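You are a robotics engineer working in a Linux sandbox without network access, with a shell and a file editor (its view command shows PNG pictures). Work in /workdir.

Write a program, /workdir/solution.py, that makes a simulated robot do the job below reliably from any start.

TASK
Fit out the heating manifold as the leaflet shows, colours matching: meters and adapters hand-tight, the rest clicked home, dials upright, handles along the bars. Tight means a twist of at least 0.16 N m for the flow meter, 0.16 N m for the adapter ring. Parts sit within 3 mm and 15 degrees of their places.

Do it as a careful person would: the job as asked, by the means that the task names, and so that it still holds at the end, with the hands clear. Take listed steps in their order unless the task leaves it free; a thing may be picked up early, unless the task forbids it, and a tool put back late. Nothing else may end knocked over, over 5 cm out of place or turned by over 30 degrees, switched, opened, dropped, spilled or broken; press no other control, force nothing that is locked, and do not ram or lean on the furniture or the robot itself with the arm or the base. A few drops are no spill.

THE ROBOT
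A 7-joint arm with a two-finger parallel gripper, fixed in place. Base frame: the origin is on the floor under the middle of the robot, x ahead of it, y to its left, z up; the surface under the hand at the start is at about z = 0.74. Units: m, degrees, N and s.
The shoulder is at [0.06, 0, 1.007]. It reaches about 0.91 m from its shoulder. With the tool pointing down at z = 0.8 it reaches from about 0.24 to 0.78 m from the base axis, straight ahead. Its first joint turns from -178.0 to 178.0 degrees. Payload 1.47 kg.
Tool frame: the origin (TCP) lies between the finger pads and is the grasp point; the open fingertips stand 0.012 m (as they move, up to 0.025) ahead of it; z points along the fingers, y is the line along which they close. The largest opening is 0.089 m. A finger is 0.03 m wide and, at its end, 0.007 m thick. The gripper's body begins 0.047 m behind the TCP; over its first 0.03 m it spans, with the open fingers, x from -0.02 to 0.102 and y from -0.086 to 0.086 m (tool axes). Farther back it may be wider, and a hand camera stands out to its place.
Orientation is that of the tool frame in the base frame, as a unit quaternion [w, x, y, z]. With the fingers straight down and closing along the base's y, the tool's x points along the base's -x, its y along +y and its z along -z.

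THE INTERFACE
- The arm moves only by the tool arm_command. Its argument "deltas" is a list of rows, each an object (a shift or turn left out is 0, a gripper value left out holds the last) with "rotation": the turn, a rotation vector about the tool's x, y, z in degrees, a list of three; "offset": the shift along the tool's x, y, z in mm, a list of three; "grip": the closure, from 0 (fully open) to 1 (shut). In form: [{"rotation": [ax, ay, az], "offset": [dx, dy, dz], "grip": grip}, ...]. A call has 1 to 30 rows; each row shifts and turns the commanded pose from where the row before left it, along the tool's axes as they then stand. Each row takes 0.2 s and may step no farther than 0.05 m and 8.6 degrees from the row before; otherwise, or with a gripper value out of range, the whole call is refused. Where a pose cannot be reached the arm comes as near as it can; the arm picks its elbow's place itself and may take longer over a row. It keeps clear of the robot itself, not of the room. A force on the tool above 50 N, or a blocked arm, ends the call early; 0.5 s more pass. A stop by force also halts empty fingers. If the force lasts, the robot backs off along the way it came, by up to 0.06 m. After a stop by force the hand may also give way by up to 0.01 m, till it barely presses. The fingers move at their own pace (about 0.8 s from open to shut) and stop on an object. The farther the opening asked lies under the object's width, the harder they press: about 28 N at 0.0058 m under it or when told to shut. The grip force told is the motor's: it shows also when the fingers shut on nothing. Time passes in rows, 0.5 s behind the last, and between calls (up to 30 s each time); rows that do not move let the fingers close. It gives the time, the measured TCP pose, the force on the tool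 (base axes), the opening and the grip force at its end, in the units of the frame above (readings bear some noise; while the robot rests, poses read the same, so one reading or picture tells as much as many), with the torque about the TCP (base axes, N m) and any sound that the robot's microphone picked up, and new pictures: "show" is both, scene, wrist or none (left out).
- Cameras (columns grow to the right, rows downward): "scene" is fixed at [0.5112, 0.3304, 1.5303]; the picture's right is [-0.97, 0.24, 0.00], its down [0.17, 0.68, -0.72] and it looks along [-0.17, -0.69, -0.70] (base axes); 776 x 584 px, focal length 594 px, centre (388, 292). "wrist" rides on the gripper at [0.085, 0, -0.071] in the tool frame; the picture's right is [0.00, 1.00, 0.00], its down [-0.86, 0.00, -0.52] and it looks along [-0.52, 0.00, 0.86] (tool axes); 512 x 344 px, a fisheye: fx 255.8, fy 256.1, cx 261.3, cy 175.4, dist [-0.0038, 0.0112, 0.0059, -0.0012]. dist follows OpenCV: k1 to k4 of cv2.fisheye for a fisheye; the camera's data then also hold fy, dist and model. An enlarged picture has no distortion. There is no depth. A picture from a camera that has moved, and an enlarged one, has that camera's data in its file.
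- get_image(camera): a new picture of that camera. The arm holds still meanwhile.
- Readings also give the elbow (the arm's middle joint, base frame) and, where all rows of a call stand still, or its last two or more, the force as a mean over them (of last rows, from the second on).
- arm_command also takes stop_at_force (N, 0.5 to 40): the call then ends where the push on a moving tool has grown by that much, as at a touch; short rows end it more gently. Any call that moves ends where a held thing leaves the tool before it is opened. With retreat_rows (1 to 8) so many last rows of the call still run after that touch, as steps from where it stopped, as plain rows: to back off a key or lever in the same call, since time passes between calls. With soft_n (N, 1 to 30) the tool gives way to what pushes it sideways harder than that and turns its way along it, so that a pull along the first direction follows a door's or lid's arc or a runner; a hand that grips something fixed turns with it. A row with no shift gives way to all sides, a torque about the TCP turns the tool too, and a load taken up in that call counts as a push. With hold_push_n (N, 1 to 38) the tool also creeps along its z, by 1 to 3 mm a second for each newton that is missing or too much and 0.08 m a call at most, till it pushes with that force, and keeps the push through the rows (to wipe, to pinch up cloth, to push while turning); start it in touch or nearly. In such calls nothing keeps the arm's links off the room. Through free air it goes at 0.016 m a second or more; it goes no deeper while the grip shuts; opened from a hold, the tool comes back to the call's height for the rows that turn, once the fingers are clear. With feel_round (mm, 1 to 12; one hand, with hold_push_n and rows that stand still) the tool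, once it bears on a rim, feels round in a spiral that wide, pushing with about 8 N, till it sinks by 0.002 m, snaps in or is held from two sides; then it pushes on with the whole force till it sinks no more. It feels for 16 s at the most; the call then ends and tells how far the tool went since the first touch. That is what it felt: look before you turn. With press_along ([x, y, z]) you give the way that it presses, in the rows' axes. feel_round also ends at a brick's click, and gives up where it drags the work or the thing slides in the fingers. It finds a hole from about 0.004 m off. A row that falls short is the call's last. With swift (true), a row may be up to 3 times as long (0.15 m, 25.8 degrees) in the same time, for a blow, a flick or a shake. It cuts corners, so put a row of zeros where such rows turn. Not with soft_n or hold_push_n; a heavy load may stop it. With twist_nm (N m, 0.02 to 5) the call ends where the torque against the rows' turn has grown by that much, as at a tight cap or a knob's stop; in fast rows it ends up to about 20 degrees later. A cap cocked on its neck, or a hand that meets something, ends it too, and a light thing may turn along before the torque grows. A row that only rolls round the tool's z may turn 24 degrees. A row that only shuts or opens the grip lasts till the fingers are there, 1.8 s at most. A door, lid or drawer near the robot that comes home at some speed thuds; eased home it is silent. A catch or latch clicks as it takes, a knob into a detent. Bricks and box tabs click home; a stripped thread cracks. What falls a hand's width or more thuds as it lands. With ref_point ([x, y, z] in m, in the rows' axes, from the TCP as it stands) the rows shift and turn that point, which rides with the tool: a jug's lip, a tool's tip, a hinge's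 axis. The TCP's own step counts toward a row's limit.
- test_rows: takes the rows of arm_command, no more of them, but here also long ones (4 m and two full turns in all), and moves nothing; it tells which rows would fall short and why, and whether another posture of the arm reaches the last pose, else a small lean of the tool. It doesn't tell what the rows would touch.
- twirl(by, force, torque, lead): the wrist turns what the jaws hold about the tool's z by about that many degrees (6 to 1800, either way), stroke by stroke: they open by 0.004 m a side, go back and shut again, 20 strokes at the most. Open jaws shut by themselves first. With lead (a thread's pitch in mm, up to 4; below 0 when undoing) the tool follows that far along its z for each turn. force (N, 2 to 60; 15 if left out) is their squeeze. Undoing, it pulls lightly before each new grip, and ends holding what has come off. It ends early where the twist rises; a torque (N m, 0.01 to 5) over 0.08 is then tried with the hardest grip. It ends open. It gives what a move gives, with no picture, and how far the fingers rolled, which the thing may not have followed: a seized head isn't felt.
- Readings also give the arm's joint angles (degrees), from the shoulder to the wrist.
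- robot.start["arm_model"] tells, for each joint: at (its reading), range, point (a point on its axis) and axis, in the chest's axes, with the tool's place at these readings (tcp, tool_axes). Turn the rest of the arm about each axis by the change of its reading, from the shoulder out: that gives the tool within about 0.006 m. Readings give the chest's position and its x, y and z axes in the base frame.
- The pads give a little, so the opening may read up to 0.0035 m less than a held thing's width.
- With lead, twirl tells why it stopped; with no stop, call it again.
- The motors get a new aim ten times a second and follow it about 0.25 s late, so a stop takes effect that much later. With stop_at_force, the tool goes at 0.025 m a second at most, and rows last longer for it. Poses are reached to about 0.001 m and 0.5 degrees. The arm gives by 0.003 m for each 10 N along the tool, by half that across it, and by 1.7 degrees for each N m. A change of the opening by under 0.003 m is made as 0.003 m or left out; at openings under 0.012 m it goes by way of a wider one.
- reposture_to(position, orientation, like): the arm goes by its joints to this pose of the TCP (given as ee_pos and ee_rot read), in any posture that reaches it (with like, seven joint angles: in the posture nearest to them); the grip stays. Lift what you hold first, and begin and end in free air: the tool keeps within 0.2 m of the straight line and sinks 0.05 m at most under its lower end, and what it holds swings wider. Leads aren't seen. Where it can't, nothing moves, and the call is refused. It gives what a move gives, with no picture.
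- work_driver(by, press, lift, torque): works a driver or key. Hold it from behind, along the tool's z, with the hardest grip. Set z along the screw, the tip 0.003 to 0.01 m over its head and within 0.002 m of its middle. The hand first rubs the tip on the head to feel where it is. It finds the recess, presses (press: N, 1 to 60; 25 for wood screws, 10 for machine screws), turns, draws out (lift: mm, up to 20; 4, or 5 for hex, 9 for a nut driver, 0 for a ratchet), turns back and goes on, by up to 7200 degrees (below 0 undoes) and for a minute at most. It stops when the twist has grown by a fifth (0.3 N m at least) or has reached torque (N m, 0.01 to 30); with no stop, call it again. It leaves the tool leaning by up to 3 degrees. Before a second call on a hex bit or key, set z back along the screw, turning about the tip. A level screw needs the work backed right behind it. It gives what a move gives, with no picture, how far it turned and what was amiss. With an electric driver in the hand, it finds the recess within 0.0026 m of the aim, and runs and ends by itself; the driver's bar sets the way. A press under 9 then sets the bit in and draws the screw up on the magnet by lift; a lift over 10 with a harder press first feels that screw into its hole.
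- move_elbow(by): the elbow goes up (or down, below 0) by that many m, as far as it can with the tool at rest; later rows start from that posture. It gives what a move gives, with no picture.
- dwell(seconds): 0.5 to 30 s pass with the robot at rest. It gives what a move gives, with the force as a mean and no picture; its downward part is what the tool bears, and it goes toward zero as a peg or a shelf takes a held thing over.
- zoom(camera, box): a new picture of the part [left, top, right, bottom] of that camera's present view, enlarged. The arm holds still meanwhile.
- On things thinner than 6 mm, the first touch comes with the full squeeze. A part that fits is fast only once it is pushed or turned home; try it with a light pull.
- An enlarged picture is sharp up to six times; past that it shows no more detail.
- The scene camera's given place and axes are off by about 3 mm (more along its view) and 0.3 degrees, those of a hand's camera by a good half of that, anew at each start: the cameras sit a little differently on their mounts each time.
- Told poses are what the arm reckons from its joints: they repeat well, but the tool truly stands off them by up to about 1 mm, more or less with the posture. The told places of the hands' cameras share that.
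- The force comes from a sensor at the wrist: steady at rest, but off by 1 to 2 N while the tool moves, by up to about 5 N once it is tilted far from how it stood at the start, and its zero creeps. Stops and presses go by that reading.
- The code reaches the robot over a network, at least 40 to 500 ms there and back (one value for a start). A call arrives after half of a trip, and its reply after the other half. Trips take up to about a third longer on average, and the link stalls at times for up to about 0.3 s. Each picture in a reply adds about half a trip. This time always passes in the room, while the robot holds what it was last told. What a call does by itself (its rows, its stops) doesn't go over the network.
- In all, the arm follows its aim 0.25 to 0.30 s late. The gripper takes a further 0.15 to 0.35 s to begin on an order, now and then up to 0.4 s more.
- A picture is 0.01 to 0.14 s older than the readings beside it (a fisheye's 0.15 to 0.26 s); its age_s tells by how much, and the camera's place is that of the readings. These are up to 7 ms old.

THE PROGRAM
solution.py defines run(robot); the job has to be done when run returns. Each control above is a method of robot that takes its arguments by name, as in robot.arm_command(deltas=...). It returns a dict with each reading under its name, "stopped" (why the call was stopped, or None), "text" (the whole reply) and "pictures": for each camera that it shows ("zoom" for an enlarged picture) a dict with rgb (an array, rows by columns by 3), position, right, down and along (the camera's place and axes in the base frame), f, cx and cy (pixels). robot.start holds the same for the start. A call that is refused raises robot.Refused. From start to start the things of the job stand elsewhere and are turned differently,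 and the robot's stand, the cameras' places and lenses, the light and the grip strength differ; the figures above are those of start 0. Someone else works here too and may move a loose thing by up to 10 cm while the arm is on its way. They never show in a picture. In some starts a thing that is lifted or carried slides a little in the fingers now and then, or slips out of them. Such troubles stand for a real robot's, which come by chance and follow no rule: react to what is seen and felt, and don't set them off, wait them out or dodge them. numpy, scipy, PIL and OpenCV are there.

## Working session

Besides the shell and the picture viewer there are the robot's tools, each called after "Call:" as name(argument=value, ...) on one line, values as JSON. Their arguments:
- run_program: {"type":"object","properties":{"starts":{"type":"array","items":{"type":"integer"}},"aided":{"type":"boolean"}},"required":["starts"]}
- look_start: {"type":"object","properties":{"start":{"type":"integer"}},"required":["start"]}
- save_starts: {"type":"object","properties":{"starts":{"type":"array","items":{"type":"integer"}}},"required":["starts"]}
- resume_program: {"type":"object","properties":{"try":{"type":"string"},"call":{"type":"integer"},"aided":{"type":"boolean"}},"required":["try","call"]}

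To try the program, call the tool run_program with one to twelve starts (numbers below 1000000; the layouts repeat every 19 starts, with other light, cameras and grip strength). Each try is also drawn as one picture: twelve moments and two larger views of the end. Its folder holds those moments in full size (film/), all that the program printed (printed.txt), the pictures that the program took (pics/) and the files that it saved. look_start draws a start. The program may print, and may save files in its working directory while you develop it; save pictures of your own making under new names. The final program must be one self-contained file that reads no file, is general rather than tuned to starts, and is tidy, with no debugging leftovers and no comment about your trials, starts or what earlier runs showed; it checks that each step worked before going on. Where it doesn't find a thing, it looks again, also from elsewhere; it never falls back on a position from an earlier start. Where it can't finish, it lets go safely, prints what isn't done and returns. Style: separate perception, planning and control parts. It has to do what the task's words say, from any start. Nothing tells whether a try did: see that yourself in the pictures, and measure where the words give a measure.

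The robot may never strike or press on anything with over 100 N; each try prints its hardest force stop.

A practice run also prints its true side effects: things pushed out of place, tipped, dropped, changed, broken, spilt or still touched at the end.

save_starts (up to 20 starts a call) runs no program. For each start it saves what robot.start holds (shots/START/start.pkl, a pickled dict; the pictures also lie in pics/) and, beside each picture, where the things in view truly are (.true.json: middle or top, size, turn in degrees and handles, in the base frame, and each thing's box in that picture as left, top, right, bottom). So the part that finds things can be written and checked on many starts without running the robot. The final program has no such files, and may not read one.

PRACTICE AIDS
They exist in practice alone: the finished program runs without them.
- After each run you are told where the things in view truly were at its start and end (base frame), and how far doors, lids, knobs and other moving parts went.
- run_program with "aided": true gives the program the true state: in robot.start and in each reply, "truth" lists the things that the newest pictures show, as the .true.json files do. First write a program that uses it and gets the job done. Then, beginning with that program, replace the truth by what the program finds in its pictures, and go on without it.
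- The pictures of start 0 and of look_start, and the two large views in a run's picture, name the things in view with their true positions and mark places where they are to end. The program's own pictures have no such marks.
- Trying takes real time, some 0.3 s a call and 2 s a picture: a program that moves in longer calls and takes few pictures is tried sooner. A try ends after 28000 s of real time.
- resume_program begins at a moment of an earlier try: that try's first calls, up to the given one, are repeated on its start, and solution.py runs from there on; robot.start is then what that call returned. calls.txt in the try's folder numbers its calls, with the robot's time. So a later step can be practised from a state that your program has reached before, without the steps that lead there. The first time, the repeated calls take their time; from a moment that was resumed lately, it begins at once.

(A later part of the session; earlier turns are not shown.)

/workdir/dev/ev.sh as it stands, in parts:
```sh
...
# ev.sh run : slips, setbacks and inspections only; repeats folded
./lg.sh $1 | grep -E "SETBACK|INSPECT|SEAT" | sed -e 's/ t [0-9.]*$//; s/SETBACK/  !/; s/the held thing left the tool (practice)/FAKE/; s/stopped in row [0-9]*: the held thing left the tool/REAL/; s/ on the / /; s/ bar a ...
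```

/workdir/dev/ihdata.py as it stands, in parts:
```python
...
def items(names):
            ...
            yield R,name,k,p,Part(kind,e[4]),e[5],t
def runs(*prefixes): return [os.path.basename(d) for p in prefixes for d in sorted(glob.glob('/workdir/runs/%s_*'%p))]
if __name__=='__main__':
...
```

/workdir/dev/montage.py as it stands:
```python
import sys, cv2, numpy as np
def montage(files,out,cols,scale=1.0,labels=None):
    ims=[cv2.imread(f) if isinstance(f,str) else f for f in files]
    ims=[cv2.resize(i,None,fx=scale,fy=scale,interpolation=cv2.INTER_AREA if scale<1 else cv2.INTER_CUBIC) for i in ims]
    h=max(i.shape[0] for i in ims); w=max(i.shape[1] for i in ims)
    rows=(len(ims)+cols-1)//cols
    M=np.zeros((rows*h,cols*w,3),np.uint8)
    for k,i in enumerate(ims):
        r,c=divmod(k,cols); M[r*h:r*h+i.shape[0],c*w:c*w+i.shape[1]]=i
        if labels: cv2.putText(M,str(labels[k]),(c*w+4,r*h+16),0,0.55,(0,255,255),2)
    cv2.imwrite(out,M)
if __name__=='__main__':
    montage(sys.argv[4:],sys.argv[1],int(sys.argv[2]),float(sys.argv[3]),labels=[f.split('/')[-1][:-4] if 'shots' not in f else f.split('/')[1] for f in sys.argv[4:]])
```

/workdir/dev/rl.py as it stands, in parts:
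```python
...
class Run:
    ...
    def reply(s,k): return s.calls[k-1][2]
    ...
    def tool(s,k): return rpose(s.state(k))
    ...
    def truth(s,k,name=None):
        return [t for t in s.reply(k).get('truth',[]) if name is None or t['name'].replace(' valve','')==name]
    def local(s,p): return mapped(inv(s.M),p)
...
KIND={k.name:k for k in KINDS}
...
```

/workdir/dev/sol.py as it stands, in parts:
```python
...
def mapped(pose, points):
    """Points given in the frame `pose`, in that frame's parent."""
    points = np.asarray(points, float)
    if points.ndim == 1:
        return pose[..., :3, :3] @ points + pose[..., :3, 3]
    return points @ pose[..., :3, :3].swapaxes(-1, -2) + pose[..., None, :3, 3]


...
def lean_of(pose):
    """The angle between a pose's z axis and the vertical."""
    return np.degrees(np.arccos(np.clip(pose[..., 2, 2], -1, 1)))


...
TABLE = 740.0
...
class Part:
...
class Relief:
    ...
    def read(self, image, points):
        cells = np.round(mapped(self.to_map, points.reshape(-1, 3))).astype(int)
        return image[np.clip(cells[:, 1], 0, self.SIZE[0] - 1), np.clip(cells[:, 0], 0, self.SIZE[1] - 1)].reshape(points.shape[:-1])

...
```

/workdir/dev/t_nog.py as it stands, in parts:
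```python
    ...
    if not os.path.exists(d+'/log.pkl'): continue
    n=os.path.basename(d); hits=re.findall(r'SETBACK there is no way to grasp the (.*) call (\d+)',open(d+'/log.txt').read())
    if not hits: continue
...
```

```bash
cd /workdir; cat src/b_models.py
```

```text
# =============================================================================
# Models of the things
# =============================================================================

TABLE = 740.0
COLOURS = ["red", "orange", "brass", "green", "blue", "purple", "white", "dark", "grey"]

# The manifold's frame lies on the table between the middle ports, with x along the
# bars toward the vent and y from the return bar to the flow bar.
PORTS = (-62.0, 0.0, 62.0)
VENT_PORT, WELLS, STEMS = 124.0, -112.0, -165.0
FLOW, RETURN = 45.0, -45.0
BAR_TOP = {FLOW: 84.0, RETURN: 52.0}
BENCH = Block.spanning((-660, 560), (-325, 330), (-300, 300))
BACK_OF_BENCH = Block.spanning((-800, 800), (315, 600), (0, 100))
WOODWORK = [Block.spanning((-199.5, 165.5), (-82.5, 82.5), (0, 10.5)),
            Block.spanning((203.4, 237.4), (-84, 128), (0, 18)),
            Block.spanning((-273.5, -239.3), (8, 116), (0, 20))]


def manifold_shape():
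    port = [(8.3, 84), (12, 84, "brass"), (12, 95.3, "brass"), (9.8, 95.3, "brass"), (8.3, 93.8)]
    valve = [(0, 52), (13.9, 52, "brass"), (13.9, 62, "brass"), (12.6, 63.3, "brass"), (0, 63.3)]
    lathes = [Lathe(port, x, FLOW) for x in PORTS + (VENT_PORT,)] + [Lathe(valve, x, RETURN) for x in PORTS]
    blocks = []
    for y, top in BAR_TOP.items():
        well = [(4.35, top), (8.45, top), (8.45, top + 17.4), (5.4, top + 17.4), (4.35, top + 16.4)]
        lathes.append(Lathe(well, WELLS, y))
        blocks += [Block.spanning((-139, 142.5), (y - 17, y + 17), (top - 32, top - 0.5)),
                   Block.spanning((STEMS - 4, STEMS + 4), (y - 4, y + 4), (top + 5, top + 15.8), colour="brass"),
                   Block.spanning((STEMS - 2.8, STEMS + 2.8), (y - 2.8, y + 2.8), (top + 16.9, top + 17), colour="brass")]
    return Shape(lathes, blocks)


def pipework():
    """The bars with all that belongs to them, as blocks to keep clear of."""
    blocks = []
    for y, top in BAR_TOP.items():
        blocks += [Block.spanning((-139, 142.5), (y - 17, y + 17), (top - 34, top)),
                   Block.spanning((-204, -139), (y - 15, y + 15), (top - 34, top - 2)),
                   Block.post(WELLS, y, 8.5, (top, top + 17.5)), Block.post(STEMS, y, 7.5, (top - 2, top + 17))]
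        blocks += [Block.spanning((x - 10, x + 10), (y - 32, y), (top - 27, top - 7)) for x in PORTS]
        blocks += [Block.spanning((x - 11, x + 11), (y - 22, y + 22), (0, top - 12)) for x in (-85, 100)]
    blocks += [Block.post(x, FLOW, 12, (84, 95.5)) for x in PORTS + (VENT_PORT,)]
    return blocks + [Block.post(x, RETURN, 14, (52, 68)) for x in PORTS]


MANIFOLD = manifold_shape()
PIPEWORK = pipework()

# The leaflet's frame lies in the middle of its lower edge, with y up the sheet.
LEAFLET_LEAN = 60.0
SHEET = Block.spanning((-212, 212), (0, 303), (-0.1, 0), colour="white")
PLAN_PANEL = Block.spanning((24, 177), (10.5, 80), (0, 0.1), colour="brass")
PLAN_VALVES = [(82.0, 25.5), (108.0, 25.5), (134.0, 25.5)]


@dataclass
class Hold:
    """A way to pinch a part: at this height on its axis, across it or along the named axis."""
    height: float
    width: float
    closing: str = "across"
    dip: float = 9.0    # how far the fingertips should reach past that point
    cost: float = 0.0
    side: float = 0.0   # how far the point lies off the axis, along x
    skew: float = 0.0   # how far the fingers are turned out of line, about the vertical

    @property
    def point(self):
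        return np.array([self.side, 0, self.height])

    @property
    def tcp_height(self):
        """How high the TCP is over the part's bottom when it is held so from above."""
        return self.height - self.dip + finger_reach(self.width)


@dataclass(eq=False)
class Kind:
    """A sort of part. Its frame lies in the middle of its bottom, with z up its axis."""
    name: str
    shape: Shape
    colour: str       # the colour that gives it away ...
    anchor: float     # ... and the height on its axis round which that colour lies
    hull: list        # blocks that hold it
    rests: tuple      # the leans at which it can lie
    holds: list       # the first one is that for fitting it
    count: int = 1
    usual: int = 1         # how many of its rests are likely
    straddle: float = 0.0  # the opening at which the fingertips bear on it ...
    shoulder: float = 0.0  # ... and at what height
    facings: tuple = ()    # the turns about its axis at which it may be fitted, if not any
    wobble: float = 4.0    # the lean from which it still drops upright
    tipped: tuple = ()     # further leans at which it can lie, toward its x instead of its y

    @cached_property
    def outline(self):
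        return np.concatenate([block.surface(4) for block in self.hull])

    @cached_property
    def extremes(self):
        return extremes(self.outline)

    @cached_property
    def height(self):
        return self.outline[:, 2].max()

    def attitudes(self):
        """Its poses at rest, leaning toward x with its anchor over the origin, and their odds."""
        for rank, (lean, spin) in enumerate([(lean, 90) for lean in self.rests] + [(lean, 0) for lean in self.tipped]):
            pose = turn(y=lean) @ turn(z=spin) @ shift(z=-self.anchor)
            yield shift(z=-mapped(pose, self.outline)[:, 2].min()) @ pose, 1.0 if rank < self.usual else 0.8


def stack(*tiers):
    return [Block.post(0, 0, radius, (low, high)) for radius, low, high in tiers]


def actuator(colour):
    outline = [(0, 10.9, colour), (17.4, 10.9), (17.4, 0, "white"), (21, 0), (21, 10.9, colour), (21, 41.6, colour),
               (18.5, 46.7, colour), (8, 46.7), (8, 49.4, "white"), (0, 49.4)]
    return Kind(f"{colour} actuator", Shape([Lathe(outline)]), colour, 30, stack((21, 0, 47), (8, 47, 50)), (0, 90, 180),
                [Hold(30, 42, dip=14), Hold(25, 50, "z", cost=2)], straddle=21, shoulder=47)


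def thermometer(colour):
    outline = [(0, 0), (4, 0), (4, 19.2, colour), (19, 19.2, colour), (19, 30.6, colour), (17.9, 32, colour),
               (16.2, 32, "white"), (0, 32)]
    return Kind(f"{colour} thermometer", Shape([Lathe(outline)]), colour, 25, stack((4, 0, 19), (19, 19, 32)), (0, 49, 90, 180),
                [Hold(26, 38, dip=7), Hold(22.5, 38, dip=7, cost=2), Hold(9, 9, cost=4)], straddle=27, shoulder=32, facings=(0,))


def handle(colour):
    bar = Block.spanning((-25.2, 25.2), (-4.7, 4.7), (13.7, 27.2), colour=colour)
    hub = Lathe([(6, 1.4, colour), (7.4, 0, colour), (10.3, 0, colour), (10.3, 14, colour), (6, 14)])
    return Kind(f"{colour} handle", Shape([hub], [bar]), colour, 18, stack((10, 0, 14)) + [bar.grown(0.6)], (0, 108, 180),
                [Hold(22, 10, "y", dip=6), Hold(21, 52, "x", dip=7), Hold(14, 30, "z", cost=3), Hold(4, 20, "x", cost=4),
                 Hold(20.5, 17, "z", cost=3, side=21), Hold(20.5, 17, "z", cost=3, side=-21)],
                usual=2, shoulder=28, facings=(0, 180), wobble=12, tipped=(42, 90))


METER = Kind("flow meter", Shape([Lathe(
    [(0, 0, "brass"), (6.4, 0, "brass"), (7.9, 1.4, "brass"), (7.9, 11.2, "brass"), (12.6, 11.2, "brass"), (12.6, 23, "brass"),
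     (9, 23, "white"), (9, 57.8, "red"), (9, 60.8, "white"), (9, 62.2, "white"), (6.5, 64.9, "white"), (0, 64.9)])]),
    "brass", 15, stack((7.9, 0, 11), (13, 11, 23), (9, 23, 63), (6.5, 63, 65)), (0, 96),
    [Hold(17, 26, dip=5), Hold(44, 18, cost=0.7), Hold(32.5, 65, "z", cost=1.5)], count=3, usual=2)
VENT = Kind("air vent", Shape([Lathe(
    [(0, 0, "brass"), (6.6, 0, "brass"), (8, 1.5, "brass"), (8, 10.6, "brass"), (13.5, 10.6, "brass"), (16, 13.7, "brass"),
     (16, 46.2, "brass"), (13, 49.2, "brass"), (5, 49.2, "dark"), (5, 57.3, "dark"), (0, 57.3)])]),
    "brass", 29, stack((7.8, 0, 10), (16, 10, 50), (4.8, 50, 58)), (0, 90),
    [Hold(32, 32, dip=12), Hold(29, 58, "z", cost=1.5)], usual=2, straddle=14, shoulder=50)
COLLAR = Kind("locking collar", Shape([Lathe(
    [(14.2, 0, "red"), (16.4, 0, "red"), (16.4, 15.8, "red"), (9.3, 15.8, "red"), (9.3, 12.9, "red"), (14.2, 12.9, "red")])]),
    "red", 10, stack((16, 0, 16)), (0, 90, 180), [Hold(10, 32, dip=7), Hold(5, 32, dip=7, cost=2), Hold(8, 16, "z", cost=2)],
    count=3, usual=3, straddle=21.5, shoulder=16, wobble=15)
ADAPTER = Kind("adapter ring", Shape([Lathe(
    [(14.3, 0.4, "grey"), (20.9, 0.4, "grey"), (20.9, 9.9, "dark"), (17, 9.9, "grey"), (17, 18.8, "grey"), (14.3, 18.8, "dark")])]),
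    "dark", 10, stack((21, 0, 10), (17, 10, 19)), (0, 180, 90, 114), [Hold(7, 42, dip=5.2), Hold(9.5, 19, "z", cost=2)],
    count=3, usual=2, wobble=15)
ACTUATORS = {colour: actuator(colour) for colour in ("green", "orange", "purple")}
THERMOMETERS = {FLOW: thermometer("red"), RETURN: thermometer("blue")}
HANDLES = {FLOW: handle("red"), RETURN: handle("blue")}
KINDS = [METER, COLLAR, ADAPTER, *ACTUATORS.values(), VENT, *THERMOMETERS.values(), *HANDLES.values()]


@dataclass(eq=False)
class Part:
    kind: Kind
    pose: np.ndarray
    match: float = 1.0
    age: int = 0   # the number of looks since it was seen

    @property
    def middle(self):
        return mapped(self.pose, UP * self.kind.height / 2)

    @property
    def upright(self):
        return lean_of(self.pose) < 20

    def pivot(self):
        """A level frame in its middle, with x the way it leans."""
        return moved_to(turn(z=bearing(self.pose[:3, 2])), self.middle)

    def obstacles(self):
        """Blocks that hold it and reach down to the table."""
        blocks = []
        on_end = abs(self.pose[2, 2]) > 0.97
        for block in self.kind.hull:
            level = turn(z=bearing(self.pose[:3, 0 if on_end else 2]))
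            points = mapped(inv(level) @ self.pose, block.surface(6))
            low, high = points.min(0), points.max(0)
            blocks.append(Block.spanning(*zip([low[0], low[1], TABLE], high), round=block.round and on_end).at(level))
        return blocks


@dataclass(eq=False)
class Seat:
    """A place on the manifold and the kind of part that belongs there."""
    kind: Kind
    x: float
    y: float
    home: float     # the height of the part's bottom when it is home,
    rest: float     # ... when it rests there unfastened
    mouth: float    # ... and when it first meets the seat
    on: "Seat" = None
    screwed: bool = False
    filled: bool = False  # a part stands on it,
    done: bool = False    # ... and is fast

    def __str__(self):
        return f"{self.kind.name} on the {'flow' if self.y == FLOW else 'return'} bar at {self.x:.0f} mm"

    def pose(self, manifold, height=None):
        return manifold @ shift(self.x, self.y, self.home if height is None else height)


def seats_in_order(actuator_colours):
    """The leaflet's steps."""
    meters = [Seat(METER, x, FLOW, 85.3, 90.7, 95.3, screwed=True) for x in PORTS]
    collars = [Seat(COLLAR, seat.x, FLOW, 96, 97, 150, on=seat) for seat in meters]
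    adapters = [Seat(ADAPTER, x, RETURN, 52.3, 56.5, 63.3, screwed=True) for x in PORTS]
    actuators = [Seat(ACTUATORS[colour], seat.x, RETURN, 62, 63, 71.5, on=seat) for colour, seat in zip(actuator_colours, adapters)]
    vent = Seat(VENT, VENT_PORT, FLOW, 85.3, 87, 95.3)
    thermometers = [Seat(THERMOMETERS[y], WELLS, y, top + 2, top + 8, top + 17.4) for y, top in BAR_TOP.items()]
    handles = [Seat(HANDLES[y], STEMS, y, top + 6, top + 7, top + 17) for y, top in BAR_TOP.items()]
    return meters + collars + adapters + actuators + [vent] + thermometers + handles


THREAD_LEAD, THREAD_TURN = 1.5, 1080.0
WIDEST = 89.0
LENS = shift(85, 0, -70.6) @ turn(y=-31.1) @ turn(z=90)


def finger_reach(opening):
    """How far the fingertips stand ahead of the TCP."""
    return np.sqrt(54.9 ** 2 - (opening / 2 - 9) ** 2) - 29.9


def finger_blocks(opening):
    """The fingers and their linkage in the tool's frame."""
    def link(start, end, width, thickness):
        way = np.subtract(end, start)
        pose = shift(0, *np.add(start, end) / 2) @ turn(x=bearing(way))
        return Block(pose, np.array([width, norm(way) + thickness, thickness]) / 2)

    half, tip = opening / 2, finger_reach(opening)
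    joint, pivot = np.array([half + 26, tip - 61]), np.array([35, -91])
    corner = pivot + mapped(turn(z=-19), np.append(joint - pivot, 0))[:2] * 0.96
    finger = [Block.spanning((-15, 15), (half, half + 7), (tip - 40, tip)),
              link((half + 10, tip - 10.5), joint + [1.5, 0], 15, 7), link((half + 11, tip - 46), (20, -76), 31, 13),
              link((half + 11, tip - 46), joint, 20, 13), link(joint, corner, 13, 12), link(corner, pivot, 13, 12)]
    return finger + [block.at(turn(z=180)) for block in finger]


HAND_BODY = [Block.spanning((-21, 21), (-52, 52), (-90, -47)), Block.spanning((-38, 38), (-52, 52), (-170, -90)),
             Block.spanning((-58, -30), (-18, 18), (-130, -86)), Block.post(0, 0, 44, (-290, -160))]
HAND_CAMERA = [Block.spanning((-14, 14), (-14, 14), (-26, 1)).at(LENS),
               Block.spanning((-6, 6), (0, 75), (-20, -6)).at(LENS)]
```

```bash
cd /workdir/dev; export OMP_NUM_THREADS=1; cat t_fall.py; cat rl.py | head -70
```

```text
# benchmark on parts that lie in odd ways: t_fall.py [make] [kind words]
from rl import *
from multiprocessing import Pool
def make():
    cases=[]
    for d in sorted(glob.glob('/workdir/runs/0*')):
        if not os.path.exists(d+'/log.pkl'): continue
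        name=os.path.basename(d)
        try: R=Run(name); views=[e for e in R.L['events'] if e[0]=='view' and len(e)>=7]
        except Exception: continue
        if not views or R.M is None: continue
        first=[(t['name'],np.array(t['centre'])*1000) for e in views[:6] for t in R.truth(e[1])]; spots=[]
        for e in views[6:]:
            if e[1] not in R.files: continue
            v=None
            for t in R.truth(e[1]):
                n=t['name'].replace(' valve',''); p=np.array(t['centre'])*1000; q=R.local(p)
                if n not in KIND or not -5<q[2]<50 or any(a==t['name'] and norm(p-b)<3 for a,b in first): continue
                wood=min(w.distance(q*[1,1,0]+[0,0,3]) for w in WOODWORK)<22
                if not wood and min(abs(t['tilt']-l) for l in KIND[n].rests[:KIND[n].usual if n[-6:]=='handle' or n in('flow meter','air vent') else 1])<4: continue
                s=[s for s in spots if s[0]==n and norm(s[1]-p)<3]
                if s and s[0][2]>=4: continue
                if v is None: b,_=bench_at(R,e[1]); v=R.view(e[1],b.screens())
                if not(v.contains(v.project(p),40) and v.shows(p+np.array([[0,0,8],[8,0,8],[-8,0,8],[0,8,8],[0,-8,8]])).mean()>0.7): continue
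                if s: s[0][2]+=1
                else: spots.append([n,p,1])
                cases.append((name,e[1],n,p,t['tilt'],wood))
    pickle.dump(cases,open('/workdir/dev/fall.pkl','wb')); print(len(cases))
def test(job):
    name,cases=job; R=Run(name); out=[]; memo={}
    for _,k,n,p,tilt,wood in cases:
        if k not in memo:
            b,_=bench_at(R,k); v=R.view(k,b.screens()); memo={k:PartFinder(v,R.M).parts()}
        near=[(f,s) for f,s in memo[k] if norm(f.middle-p)<30]
        f=min(near,key=lambda e:norm(e[0].middle-p)+50*(e[0].kind.name!=n),default=(None,))[0]
        ok=f is not None and f.kind.name==n and norm(f.middle-p)<6.5 and abs(lean_of(f.pose)-tilt)<14
        out.append(((name[1:3]+'_'+name[9:],n,tuple(np.round(R.local(p)/3).astype(int)*3),tilt),k,ok,f and (f.kind.name==n,norm(f.middle-p),lean_of(f.pose),f.match)))
    return out
if __name__=='__main__':
    if 'make' in sys.argv: make(); sys.exit()
    cases=[c for c in pickle.load(open('/workdir/dev/fall.pkl','rb')) if len(sys.argv)<2 or any(w in c[2] for w in sys.argv[1:])]
    jobs=[(n,[c for c in cases if c[0]==n]) for n in sorted({c[0] for c in cases})]
    res=[r for rs in Pool(2).map(test,jobs,1) for r in rs]; groups={}
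    for key,k,ok,f in res: groups.setdefault(key,[]).append((k,ok,f))
    for key,g in groups.items():
        if not all(ok and f[3]>0.36 for _,ok,f in g):
            print(key[0],key[1][:14],list(map(int,key[2])),'t',key[3],' | '.join('#%d %s'%(k,'-' if f is None else ('' if ok else 'X ' if f[0] else 'KIND ')+'%.0f/%.0f m%.2f'%f[1:]) for k,ok,f in g))
    print('ok',sum(r[2] for r in res),'sure',sum(r[2] and r[3][3]>0.36 for r in res),'of',len(res),'groups',len(groups))
"""run loader"""
import sys,pickle,glob,json,os; sys.path.insert(0,'/workdir/dev')
from sol import *
from montage import montage
np.set_printoptions(precision=1,suppress=True,linewidth=200)
def load(f):
    p=json.load(open(f[:-4]+'.json')); p['rgb']=cv2.imread(f)[:,:,::-1]; return p
def rpose(r):
    p=shift(*1000*np.array(r['ee_pos'])); p[:3,:3]=Rotation.from_quat(np.roll(r['ee_rot'],-1)).as_matrix(); return p
class Run:
    def __init__(s,name):
        s.dir=sorted(glob.glob('/workdir/runs/'+name+'*'),key=len)[0]; s.L=pickle.load(open(s.dir+'/log.pkl','rb')); s.calls=s.L['calls']
        s.M,s.mount,s.grey=s.L['manifold'],s.L['mount'],s.L['grey']
        files=[f for f in sorted(glob.glob(s.dir+'/pics/*.png'),key=lambda f:int(os.path.basename(f).split('_')[0])) if not os.path.basename(f).startswith('000')]
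        nums=[i for i,(n,kw,r) in enumerate(s.calls,1) if isinstance(r,dict) and r.get('pictures')]
        s.files=dict(zip(nums,files))
    def reply(s,k): return s.calls[k-1][2]
    def state(s,k):
        while not(isinstance(s.reply(k),dict) and 'width' in s.reply(k)): k-=1
        return s.reply(k)
    def tool(s,k): return rpose(s.state(k))
    def view(s,k,screens=()):
        hand=[b.at(s.tool(k)) for b in finger_blocks(s.state(k)['width']*1000)+HAND_BODY[:1]]
        return View(load(s.files[k]),s.mount,s.grey,hand+list(screens))
    def truth(s,k,name=None):
        return [t for t in s.reply(k).get('truth',[]) if name is None or t['name'].replace(' valve','')==name]
    def local(s,p): return mapped(inv(s.M),p)
def draw(v,parts,z=1,colour=(0,255,0),r=0):
    im=cv2.resize(np.ascontiguousarray(v.rgb[:,:,::-1]).astype(np.uint8),None,fx=z,fy=z,interpolation=cv2.INTER_CUBIC)
    for p in parts:
        pts,_=p.kind.shape.edges(mapped(inv(p.pose),v.eye)); pts=mapped(p.pose,pts); pts=pts[v.shows(pts)]
        for u in (v.project(pts)+.5)*z-.5: cv2.circle(im,tuple(np.round(u).astype(int).tolist()),r,colour,-1)
    return im
def crop(v,im,z,at,mm,out=380):
    h=int(mm/2*z*v.focal[0]/norm(v.eye-at)); u=(v.project(at)*z).astype(int); im=cv2.copyMakeBorder(im,h,h,h,h,0)
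    u=np.clip(u,0,np.array(im.shape[1::-1])-2*h)
    return cv2.resize(im[u[1]:u[1]+2*h,u[0]:u[0]+2*h],(out,out),interpolation=cv2.INTER_AREA)
KIND={k.name:k for k in KINDS}
def bench_at(R,k,order=('green','orange','purple')):
    """Bench and planner as they were at the last view before call k"""
    views=[e for e in R.L['events'] if e[0]=='view']; e=([views[0]]+[e for e in views if e[1]<=k])[-1]
    b=Bench(); b.place_manifold(R.M); b.leaflet=e[5]; b.seats=seats_in_order(order)
    for s,d in zip(b.seats,e[4]): s.done=s.filled=d
    b.loose=[Part(KIND[n],p,m) for n,p,m in e[3]]
    P=Planner(Kinematics(R.L['start']),b); P.joints=np.array(R.state(k)['joint angles'])
    return b,P
```

```bash
cd /workdir/dev; export OMP_NUM_THREADS=1; cat > t_slips.py <<'E'
# real slips: where, from how high, and how far the part went
from rl import *
import re
for d in sorted(sum((glob.glob('/workdir/runs/%s_*'%r) for r in sys.argv[1:]),[])):
    name=os.path.basename(d)
    try: R=Run(name)
    except Exception: continue
    log=open(d+'/log.txt').read()
    for m in re.finditer(r'SETBACK (.*(?:left the tool|slipped out).*) call (\d+)',log):
        if 'practice' in m[1]: continue
        k=int(m[2]); e=[e for e in R.L['events'] if e[0]=='inhand' and e[1]<=k][-1]; kind=e[2]
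        carried=inv(R.tool(e[1]))@e[4]; p=Part(KIND[kind],R.tool(k)@carried)
        before=[np.array(t['centre'])*1000 for j in range(1,k) if isinstance(R.reply(j),dict) and R.reply(j).get('pictures') for t in R.truth(j,kind)]
        new=None
        for j in range(k+1,min(k+80,len(R.calls))):
            if not(isinstance(R.reply(j),dict) and R.reply(j).get('pictures')): continue
            c=[t for t in R.truth(j,kind) if min([norm(np.array(t['centre'])*1000-b) for b in before]+[99])>4]
            if c: new=c[0]; break
        q=R.local(p.middle); low=mapped(p.pose,p.kind.outline)[:,2].min()-TABLE
        print(name[1:3],name[9:],'#%d'%k,kind[:12].ljust(12),'lean %3.0f'%lean_of(p.pose),'at %4.0f %4.0f low %3.0f'%(q[0],q[1],low),'after %d calls'%(k-e[1]),
              '-> %s tilt %d went %.0f'%(np.round(R.local(np.array(new['centre'])*1000)).astype(int),new['tilt'],norm((np.array(new['centre'])*1000-p.middle)[:2])) if new else 'LOST')
E
python3 t_slips.py 018 022 023
```

```text
22 50 #709 air vent     lean   1 at  350  -29 low  35 after 2 calls -> [326 -79  35] tilt 2 went 56
22 50 #754 air vent     lean   0 at  335  -89 low  31 after 1 calls -> [336 -89  47] tilt 0 went 1
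22 51 #239 flow meter   lean   0 at   63   46 low 132 after 3 calls -> [ 355 -121   61] tilt 41 went 336
22 51 #396 adapter ring lean   0 at  249 -100 low  33 after 2 calls -> [290 -68   9] tilt 0 went 52
22 51 #857 red handle   lean 108 at -400 -104 low  32 after 2 calls -> [-384  -82   14] tilt 180 went 27
22 52 #738 purple actua lean   0 at -229  -92 low  49 after 1 calls -> [-236  -92   25] tilt 0 went 8
22 52 #753 purple actua lean   0 at  -12 -132 low  85 after 2 calls -> [ 329 -284   21] tilt 90 went 374
22 53 #70 flow meter   lean  62 at -260 -153 low  31 after 2 calls -> [-222 -179   12] tilt 96 went 45
22 53 #558 adapter ring lean   2 at  321 -150 low  32 after 2 calls -> [ 297 -122    9] tilt 0 went 37
22 55 #759 air vent     lean   1 at  259   15 low  34 after 2 calls -> [267  13  16] tilt 90 went 9
22 55 #948 blue handle  lean 109 at -471 -100 low  29 after 2 calls LOST
22 57 #743 air vent     lean   0 at -281 -135 low  30 after 1 calls -> [-279 -149   47] tilt 2 went 14
22 57 #909 blue handle  lean 108 at -263  289 low  77 after 1 calls LOST
22 58 #68 flow meter   lean  96 at  320 -118 low  27 after 1 calls -> [ 315 -122   12] tilt 96 went 6
22 58 #690 purple actua lean   0 at -201 -139 low  32 after 2 calls -> [-280 -141   42] tilt 1 went 79
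22 60 #676 purple actua lean   1 at  -19 -114 low 112 after 2 calls -> [ -58 -127   21] tilt 90 went 41
23 62 #607 green actuat lean   1 at -314 -144 low  48 after 2 calls -> [-357 -141   25] tilt 0 went 43
23 62 #727 air vent     lean   0 at  322 -151 low  30 after 1 calls -> [ 378 -151   48] tilt 2 went 56
23 65 #202 flow meter   lean  80 at  307  -24 low  31 after 2 calls -> [305   8  12] tilt 96 went 32
23 65 #625 green actuat lean   1 at  -62  -92 low  87 after 2 calls -> [ -71 -121   25] tilt 0 went 30
23 66 #326 locking coll lean   0 at   41  -74 low  89 after 2 calls -> [  17 -416 -686] tilt 180 went 343
23 66 #828 air vent     lean   1 at  242   30 low  35 after 2 calls -> [287  -2  29] tilt 0 went 56
23 66 #938 red handle   lean 108 at -167  103 low  69 after 2 calls -> [-302  -91   45] tilt 180 went 236
23 68 #152 flow meter   lean   0 at   88 -165 low  28 after 2 calls -> [ 153 -112   12] tilt 96 went 83
23 68 #250 flow meter   lean 101 at  144 -213 low  29 after 2 calls -> [ 148 -235   12] tilt 96 went 23
23 68 #610 adapter ring lean   1 at  217 -146 low  28 after 2 calls -> [ 275 -135    9] tilt 0 went 59
23 68 #992 blue handle  lean  46 at -330 -144 low  32 after 2 calls LOST
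23 69 #698 purple actua lean   1 at  -79 -182 low  39 after 2 calls -> [-132 -183   25] tilt 0 went 53
23 71 #252 flow meter   lean   0 at   62   45 low 132 after 3 calls -> [ 395 -151   67] tilt 0 went 386
23 71 #330 locking coll lean   6 at  390 -148 low  18 after 1 calls -> [ 184 -295    8] tilt 0 went 253
23 71 #694 green actuat lean   0 at -399 -150 low  30 after 2 calls -> [-366 -117   25] tilt 0 went 47
23 71 #756 purple actua lean   0 at  -33 -145 low  49 after 2 calls -> [ -82 -152   25] tilt 0 went 50
23 72 #53 flow meter   lean  96 at -265 -150 low  31 after 2 calls -> [-237 -149   12] tilt 96 went 28
23 72 #152 flow meter   lean  98 at  224   -4 low  32 after 2 calls -> [218  38  30] tilt 96 went 42
23 72 #827 red handle   lean 108 at -166  148 low  29 after 2 calls -> [-91 170   9] tilt 108 went 78
```

```bash
cd /workdir/dev; export OMP_NUM_THREADS=1; python3 - <<'E'
from rl import *
for n,ks in (('023_start69',(823,824,825,826,827)),('023_start70',(422,423,425,427)),('023_start65',(39,41,42))):
    R=Run(n)
    for k in ks:
        name,kw,r=R.calls[k-1]
        if 'ee_pos' not in r: continue
        print(n,k,np.array(r['joint angles']),np.array(r['ee_pos'])*1000,{a:b for a,b in r.items() if 'reach' in a or a=='stopped'}, [np.round(d['offset']+d['rotation'],1).tolist() for d in kw['deltas'][:2]])
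    print(R.L['start']['arm_model']['range'])
E
grep -c "does not get there" /workdir/runs/02[23]*/log.txt | grep -v ":0"
```

```text
023_start69 824 [  4.2  59.8   7.9  29.8  -4.8 106.3   8.6] [682.6  77.4 932. ] {'stopped': None} [[-5.1, 0.1, -18.1, 0.0, 0.0, 0.0], [-5.1, 0.1, -18.1, 0.0, 0.0, 0.0]]
023_start69 825 [  4.2  59.8   7.9  29.8  -4.8 106.3   8.6] [682.7  77.5 932. ] {'stopped': None, 'out of reach, approached as far as the arm can': 'row 1 (row 1: the arm is stretched; short by 0.019 m and 2.0 degrees)'} [[-4.7, -16.7, -6.1, -0.6, -0.1, -1.8], [-6.5, -16.0, -4.9, -0.6, 0.0, -1.9]]
023_start69 826 [  5.4  64.4   5.8  19.4  -3.4 111.9   8. ] [680.8  77.1 942.8] {'stopped': None, 'out of reach, approached as far as the arm can': 'row 4 (row 4: the arm is stretched; short by 0.005 m and 0.0 degrees)'} [[-1.0, 0.0, -3.6, 0.0, 0.0, 0.0], [-1.0, 0.0, -3.6, 0.0, 0.0, 0.0]]
023_start69 827 [29.5 30.3 11.2 92.2  1.1 72.4 24.5] [462.5 352.7 862.3] {'stopped': None} [[-0.2, -17.3, 1.4, -0.3, 0.0, -1.0], [0.4, -17.1, 5.9, -0.3, 0.0, -1.0]]
[[-175.0, 175.0], [-116.0, 118.0], [-175.0, 175.0], [-3.0, 181.0], [-175.0, 175.0], [-95.0, 178.0], [-175.0, 175.0]]
023_start70 422 [-36.5  70.5  -9.8  19.4  11.   78.5 -10.3] [ 662.  -465.4  908.7] {'stopped': None, 'out of reach, approached as far as the arm can': 'row 7 (row 7: the arm is stretched; short by 0.019 m and 0.0 degrees)'} [[3.7, 0.1, -17.9, 0.0, 0.0, 0.0], [3.7, 0.1, -17.9, 0.0, -0.0, 0.0]]
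023_start70 423 [-36.4  65.7  -8.3  25.2   9.6  76.9  -9.6] [ 659.8 -465.6  927.8] {'stopped': None, 'out of reach, approached as far as the arm can': 'row 1 (row 1: the arm is stretched; short by 0.021 m and 1.0 degrees)'} [[8.5, 4.4, -38.6, -0.1, 1.0, 1.5], [-26.3, -0.8, -25.5, -1.1, 5.7, 5.5]]
023_start70 425 [-37.8  67.4  -2.8  19.1   4.3  81.1  -8.2] [ 657.  -463.   945.4] {'stopped': None, 'out of reach, approached as far as the arm can': 'row 1 (row 1: the arm is stretched; short by 0.021 m and 0.0 degrees)'} [[7.5, 0.0, -30.2, -0.0, -0.0, -0.0], [7.5, 0.0, -30.2, -0.0, -0.0, -0.0]]
023_start70 427 [-39.8  -5.4  -1.7 114.3  -0.3  49.9   0.2] [ 459.1 -354.2 1063. ] {'stopped': None} [[-0.5, 12.4, -37.5, -0.5, 1.5, 2.6], [-30.7, 9.8, -22.3, -0.6, 1.9, 2.8]]
[[-175.0, 175.0], [-116.0, 118.0], [-175.0, 175.0], [-3.0, 181.0], [-175.0, 175.0], [-95.0, 178.0], [-175.0, 175.0]]
023_start65 39 [-18.7  12.7  -5.4  92.4   1.2  54.1  -0.6] [ 633.2 -249.4 1063.6] {'stopped': None} [[0.4, -0.4, -0.9, 0.3, 0.2, -0.2], [0.0, 0.0, 0.0, 0.0, 0.0, 0.0]]
023_start65 41 [-21.6  56.9  -0.9  24.3   2.1  91.8 -25.6] [ 717.8 -257.2 1016.6] {'stopped': None, 'out of reach, approached as far as the arm can': 'row 5 (row 5: the arm is stretched; short by 0.01 m and 6.0 degrees)'} [[22.0, -7.4, 19.6, 0.2, -3.5, -7.0], [18.9, -4.8, 20.0, 0.9, -3.4, -6.8]]
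023_start65 42 [-21.7  56.9  -0.9  23.6   2.1  92.4 -25.6] [ 716.1 -257.4 1020.5] {'stopped': None, 'out of reach, approached as far as the arm can': 'row 2 (row 2: the arm is stretched; short by 0.004 m and 0.0 degrees)'} [[0.5, 0.1, -3.7, 0.0, 0.0, 0.0], [0.5, 0.1, -3.7, 0.0, 0.0, 0.0]]
[[-175.0, 175.0], [-116.0, 118.0], [-175.0, 175.0], [-3.0, 181.0], [-175.0, 175.0], [-95.0, 178.0], [-175.0, 175.0]]
/workdir/runs/022_start50/log.txt:1
/workdir/runs/022_start60/log.txt:1
/workdir/runs/023_start65/log.txt:1
/workdir/runs/023_start69/log.txt:1
/workdir/runs/023_start70/log.txt:2
```

```bash
cd /workdir; cat src/a_geometry.py
```

```text
"""Fits out a heating manifold as its leaflet shows.

The file runs from geometry and the models of the things, through perception,
planning and control, to the job itself. Lengths are in millimetres, angles in
degrees, and a pose is a 4 x 4 matrix in the robot's base frame.
"""
import contextlib
import itertools
from dataclasses import dataclass, replace
from functools import cached_property, lru_cache, partial

import cv2
import numpy as np
from numpy.linalg import inv, norm
from scipy.optimize import least_squares
from scipy.spatial import ConvexHull
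from scipy.spatial.transform import Rotation


class Setback(Exception):
    """A step did not work; it may be tried again."""


class Missing(Setback):
    """A part is nowhere to be seen."""


# =============================================================================
# Geometry
# =============================================================================

UP = np.array([0.0, 0.0, 1.0])


def unit(vector):
    return vector / (norm(vector, axis=-1, keepdims=True) + 1e-12)


def ramp(value, low, high):
    """Goes from 0 at `low` to 1 at `high`."""
    return np.clip((value - low) / (high - low), 0, 1)


def wrap(angle):
    return (angle + 180) % 360 - 180


def bearing(vector):
    return np.degrees(np.arctan2(vector[..., 1], vector[..., 0]))


def motion(steps):
    """Poses from rows of a shift (x, y, z) and a rotation vector."""
    steps = np.asarray(steps, float)
    poses = np.zeros(steps.shape[:-1] + (4, 4))
    turns = Rotation.from_rotvec(steps.reshape(-1, 6)[:, 3:], degrees=True)
    poses[..., :3, :3] = turns.as_matrix().reshape(steps.shape[:-1] + (3, 3))
    poses[..., :3, 3] = steps[..., :3]
    poses[..., 3, 3] = 1
    return poses


def steps_of(poses):
    """The inverse of `motion`."""
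    turns = Rotation.from_matrix(poses[..., :3, :3].reshape(-1, 3, 3)).as_rotvec(degrees=True)
    return np.concatenate([poses[..., :3, 3], turns.reshape(poses.shape[:-2] + (3,))], -1)


def shift(x=0.0, y=0.0, z=0.0):
    return motion(np.stack(np.broadcast_arrays(x, y, z, 0, 0, 0), -1))


def turn(x=0.0, y=0.0, z=0.0):
    return motion(np.stack(np.broadcast_arrays(0, 0, 0, x, y, z), -1))


def moved_to(pose, origin):
    """The same orientation at another place."""
    pose = pose + np.zeros(np.shape(origin)[:-1] + (4, 4))
    pose[..., :3, 3] = origin
    return pose


def mapped(pose, points):
    """Points given in the frame `pose`, in that frame's parent."""
    points = np.asarray(points, float)
    if points.ndim == 1:
        return pose[..., :3, :3] @ points + pose[..., :3, 3]
    return points @ pose[..., :3, :3].swapaxes(-1, -2) + pose[..., None, :3, 3]


def nudged(pose, steps, pivot):
    """The pose after small motions that are given in the frame `pivot`."""
    return pivot @ motion(steps) @ (inv(pivot) @ pose)


def lean_of(pose):
    """The angle between a pose's z axis and the vertical."""
    return np.degrees(np.arccos(np.clip(pose[..., 2, 2], -1, 1)))


def grid(*axes):
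    return np.stack(np.meshgrid(*axes, indexing="ij"), -1).reshape(-1, len(axes))


def batches(rows, size):
    return np.array_split(rows, len(rows) // size + 1)


def extremes(points):
    """Those of the points that can be the lowest."""
    return points[ConvexHull(points).vertices]


@dataclass
class Block:
    """A box, or with `round` set a cylinder along its z axis."""
    pose: np.ndarray
    half: np.ndarray
    round: bool = False
    colour: str = ""

    @classmethod
    def spanning(cls, xs, ys, zs, **more):
        ends = np.array([xs, ys, zs], float)
        return cls(shift(*ends.mean(1)), np.abs(ends[:, 1] - ends[:, 0]) / 2, **more)

    @classmethod
    def post(cls, x, y, radius, zs):
        return cls.spanning((x - radius, x + radius), (y - radius, y + radius), zs, round=True)

    @property
    def top(self):
        return self.pose[2, 3] + self.half[2]

    def at(self, pose):
        return Block(pose @ self.pose, self.half, self.round, self.colour)

    def grown(self, margin):
        return Block(self.pose, self.half + margin, self.round, self.colour)

    def distance(self, points):
        """Signed distance from the surface."""
        x, y, z = np.abs(np.moveaxis((points - self.pose[:3, 3]) @ self.pose[:3, :3], -1, 0))
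        if self.round:
            beyond = np.stack([np.hypot(x, y) - self.half[0], z - self.half[2]])
        else:
            beyond = np.stack([x - self.half[0], y - self.half[1], z - self.half[2]])
        return np.sqrt((np.maximum(beyond, 0) ** 2).sum(0)) + np.minimum(beyond.max(0), 0)

    def hides(self, points, eye):
        """Whether the box lies between the eye and each point."""
        back = inv(self.pose)
        start = mapped(back, eye)
        way = mapped(back, points) - start + 1e-9
        near, far = (-self.half - start) / way, (self.half - start) / way
        enters, leaves = np.minimum(near, far).max(-1), np.maximum(near, far).min(-1)
        return (enters < leaves) & (leaves > 0) & (enters < 1 - 0.3 / norm(way, axis=-1))

    def surface(self, spacing):
        """Points on the surface, edges and corners included."""
        points = grid(*[np.linspace(-h, h, int(np.ceil(2 * h / spacing)) + 1) for h in self.half])
        points = points[(np.abs(points) > self.half - 1e-6).any(1)]
        if self.round:
            across = points[:, :2]
            across *= (np.abs(across).max(1) / (norm(across, axis=1) + 1e-9))[:, None]
        return mapped(self.pose, points)


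class Lathe:
    """A body of revolution about a vertical axis.

    The outline runs through (radius, height, colour of the next stretch), outward
    along the bottom, up the outside and inward along the top.
    """
    CELL = 0.2

    def __init__(self, outline, x=0.0, y=0.0):
        self.corners = np.array([corner[:2] for corner in outline], float)
        self.colours = [corner[2] if len(corner) > 2 else "" for corner in outline]
        self.origin = np.array([x, y, 0.0])

    @cached_property
    def section(self):
        size = (self.corners.max(0) / self.CELL).astype(int) + 3
        filled = np.zeros(size[::-1], np.uint8)
        return cv2.fillPoly(filled, [np.round(self.corners / self.CELL).astype(np.int32)], 1) > 0

    def stretches(self):
        return zip(self.corners, np.roll(self.corners, -1, 0), self.colours)

    def ring(self, radius, height, spacing):
        """Points round the axis and the outward directions there."""
        angles = np.linspace(0, 2 * np.pi, max(4, int(2 * np.pi * radius / spacing)), endpoint=False) + height
        outward = np.stack([np.cos(angles), np.sin(angles), 0 * angles], -1)
        return self.origin + radius * outward + height * UP, outward

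    def hides(self, points, eye):
        along = np.array([0.9, 1.5, 2.5, 4, 6, 8, 11, 14, 18, 22, 27, 33, 40])[:, None, None]
        probes = points + along * unit(eye - points) - self.origin
        column = np.round(np.hypot(probes[..., 0], probes[..., 1]) / self.CELL + 1).astype(int)
        row = np.round(probes[..., 2] / self.CELL).astype(int)
        rows, columns = self.section.shape
        return (self.section[np.clip(row, 0, rows - 1), np.minimum(column, columns - 1)] & (row >= 0)).any(0)


class Shape:
    """What a camera sees of a thing: coloured surfaces and edges."""
    SPACING = 2.0

    def __init__(self, lathes, blocks=()):
        self.lathes, self.blocks = list(lathes), list(blocks)

    def hides(self, points, eye):
        return np.any([piece.hides(points, eye) for piece in self.lathes + self.blocks], axis=0)

    @cached_property
    def skin(self):
        """Points of the coloured surfaces in a fixed random order, with normals, areas and colours."""
        patches = []
        for lathe in self.lathes:
            for start, end, colour in lathe.stretches():
                length = norm(end - start)
                rings = int(np.ceil(length / self.SPACING)) if colour else 0
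                for share in (np.arange(rings) + 0.5) / max(rings, 1):
                    radius, height = start + share * (end - start)
                    points, outward = lathe.ring(radius, height, self.SPACING)
                    normals = ((end - start)[1] * outward - (end - start)[0] * UP) / length
                    patches.append((points, normals, 2 * np.pi * radius * length / rings, colour))
        for block in self.blocks:
            counts = np.ceil(2 * block.half / self.SPACING).astype(int)
            for axis, side in itertools.product(range(3), (-1, 1)) if block.colour else ():
                axes = [(np.arange(n) + 0.5) / n * 2 - 1 for n in counts]
                axes[axis] = [side]
                points = mapped(block.pose, grid(*axes) * block.half)
                normals = np.tile(side * block.pose[:3, axis], (len(points), 1))
                patches.append((points, normals, 4 * block.half.prod() / block.half[axis], block.colour))
        columns = [np.concatenate(column) for column in zip(*[
            (points, normals, np.full(len(points), area / len(points)), np.full(len(points), COLOURS.index(colour)))
            for points, normals, area, colour in patches])]
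        order = np.random.default_rng(0).permutation(len(columns[0]))
        return [column[order] for column in columns]

    def skin_from(self, eye):
        """That part of the skin which shows from `eye`."""
        shown = ~self.hides(self.skin[0], eye)
        return [column[shown] for column in self.skin]

    @cached_property
    def creases(self):
        """Points on the sharp edges and the edges' directions there."""
        lines = []
        for lathe in self.lathes:
            for radius, height in lathe.corners[lathe.corners[:, 0] > 0]:
                points, outward = lathe.ring(radius, height, self.SPACING)
                lines.append((points, np.cross(UP, outward)))
        for block in (block for block in self.blocks if block.colour):
            for axis in range(3):
                axes = [[-h, h] for h in block.half]
                axes[axis] = np.arange(1 - block.half[axis], block.half[axis] - 0.5, self.SPACING)
                points = mapped(block.pose, grid(*axes))
                lines.append((points, np.tile(block.pose[:3, axis], (len(points), 1))))
        return lines

    def edges(self, eye):
        """The creases and outlines that show from `eye`, as points and directions."""
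        lines = list(self.creases)
        for lathe in self.lathes:
            toward = (eye - lathe.origin) * [1, 1, 0]
            for (radius, low), (upper, high), _ in lathe.stretches():
                if radius == upper and high - low > 2.5 and norm(toward) > 1.5 * radius:
                    swing = np.degrees(np.arccos(radius / norm(toward)))
                    heights = np.arange(low + 1, high - 0.5, self.SPACING / 2)[:, None] * UP
                    for side in (-swing, swing):
                        foot = lathe.origin + mapped(turn(z=side), radius * unit(toward))
                        lines.append((foot + heights, np.tile(UP, (len(heights), 1))))
        points, directions = (np.concatenate(column) for column in zip(*lines))
        shown = ~self.hides(points, eye)
        return points[shown], directions[shown]
```

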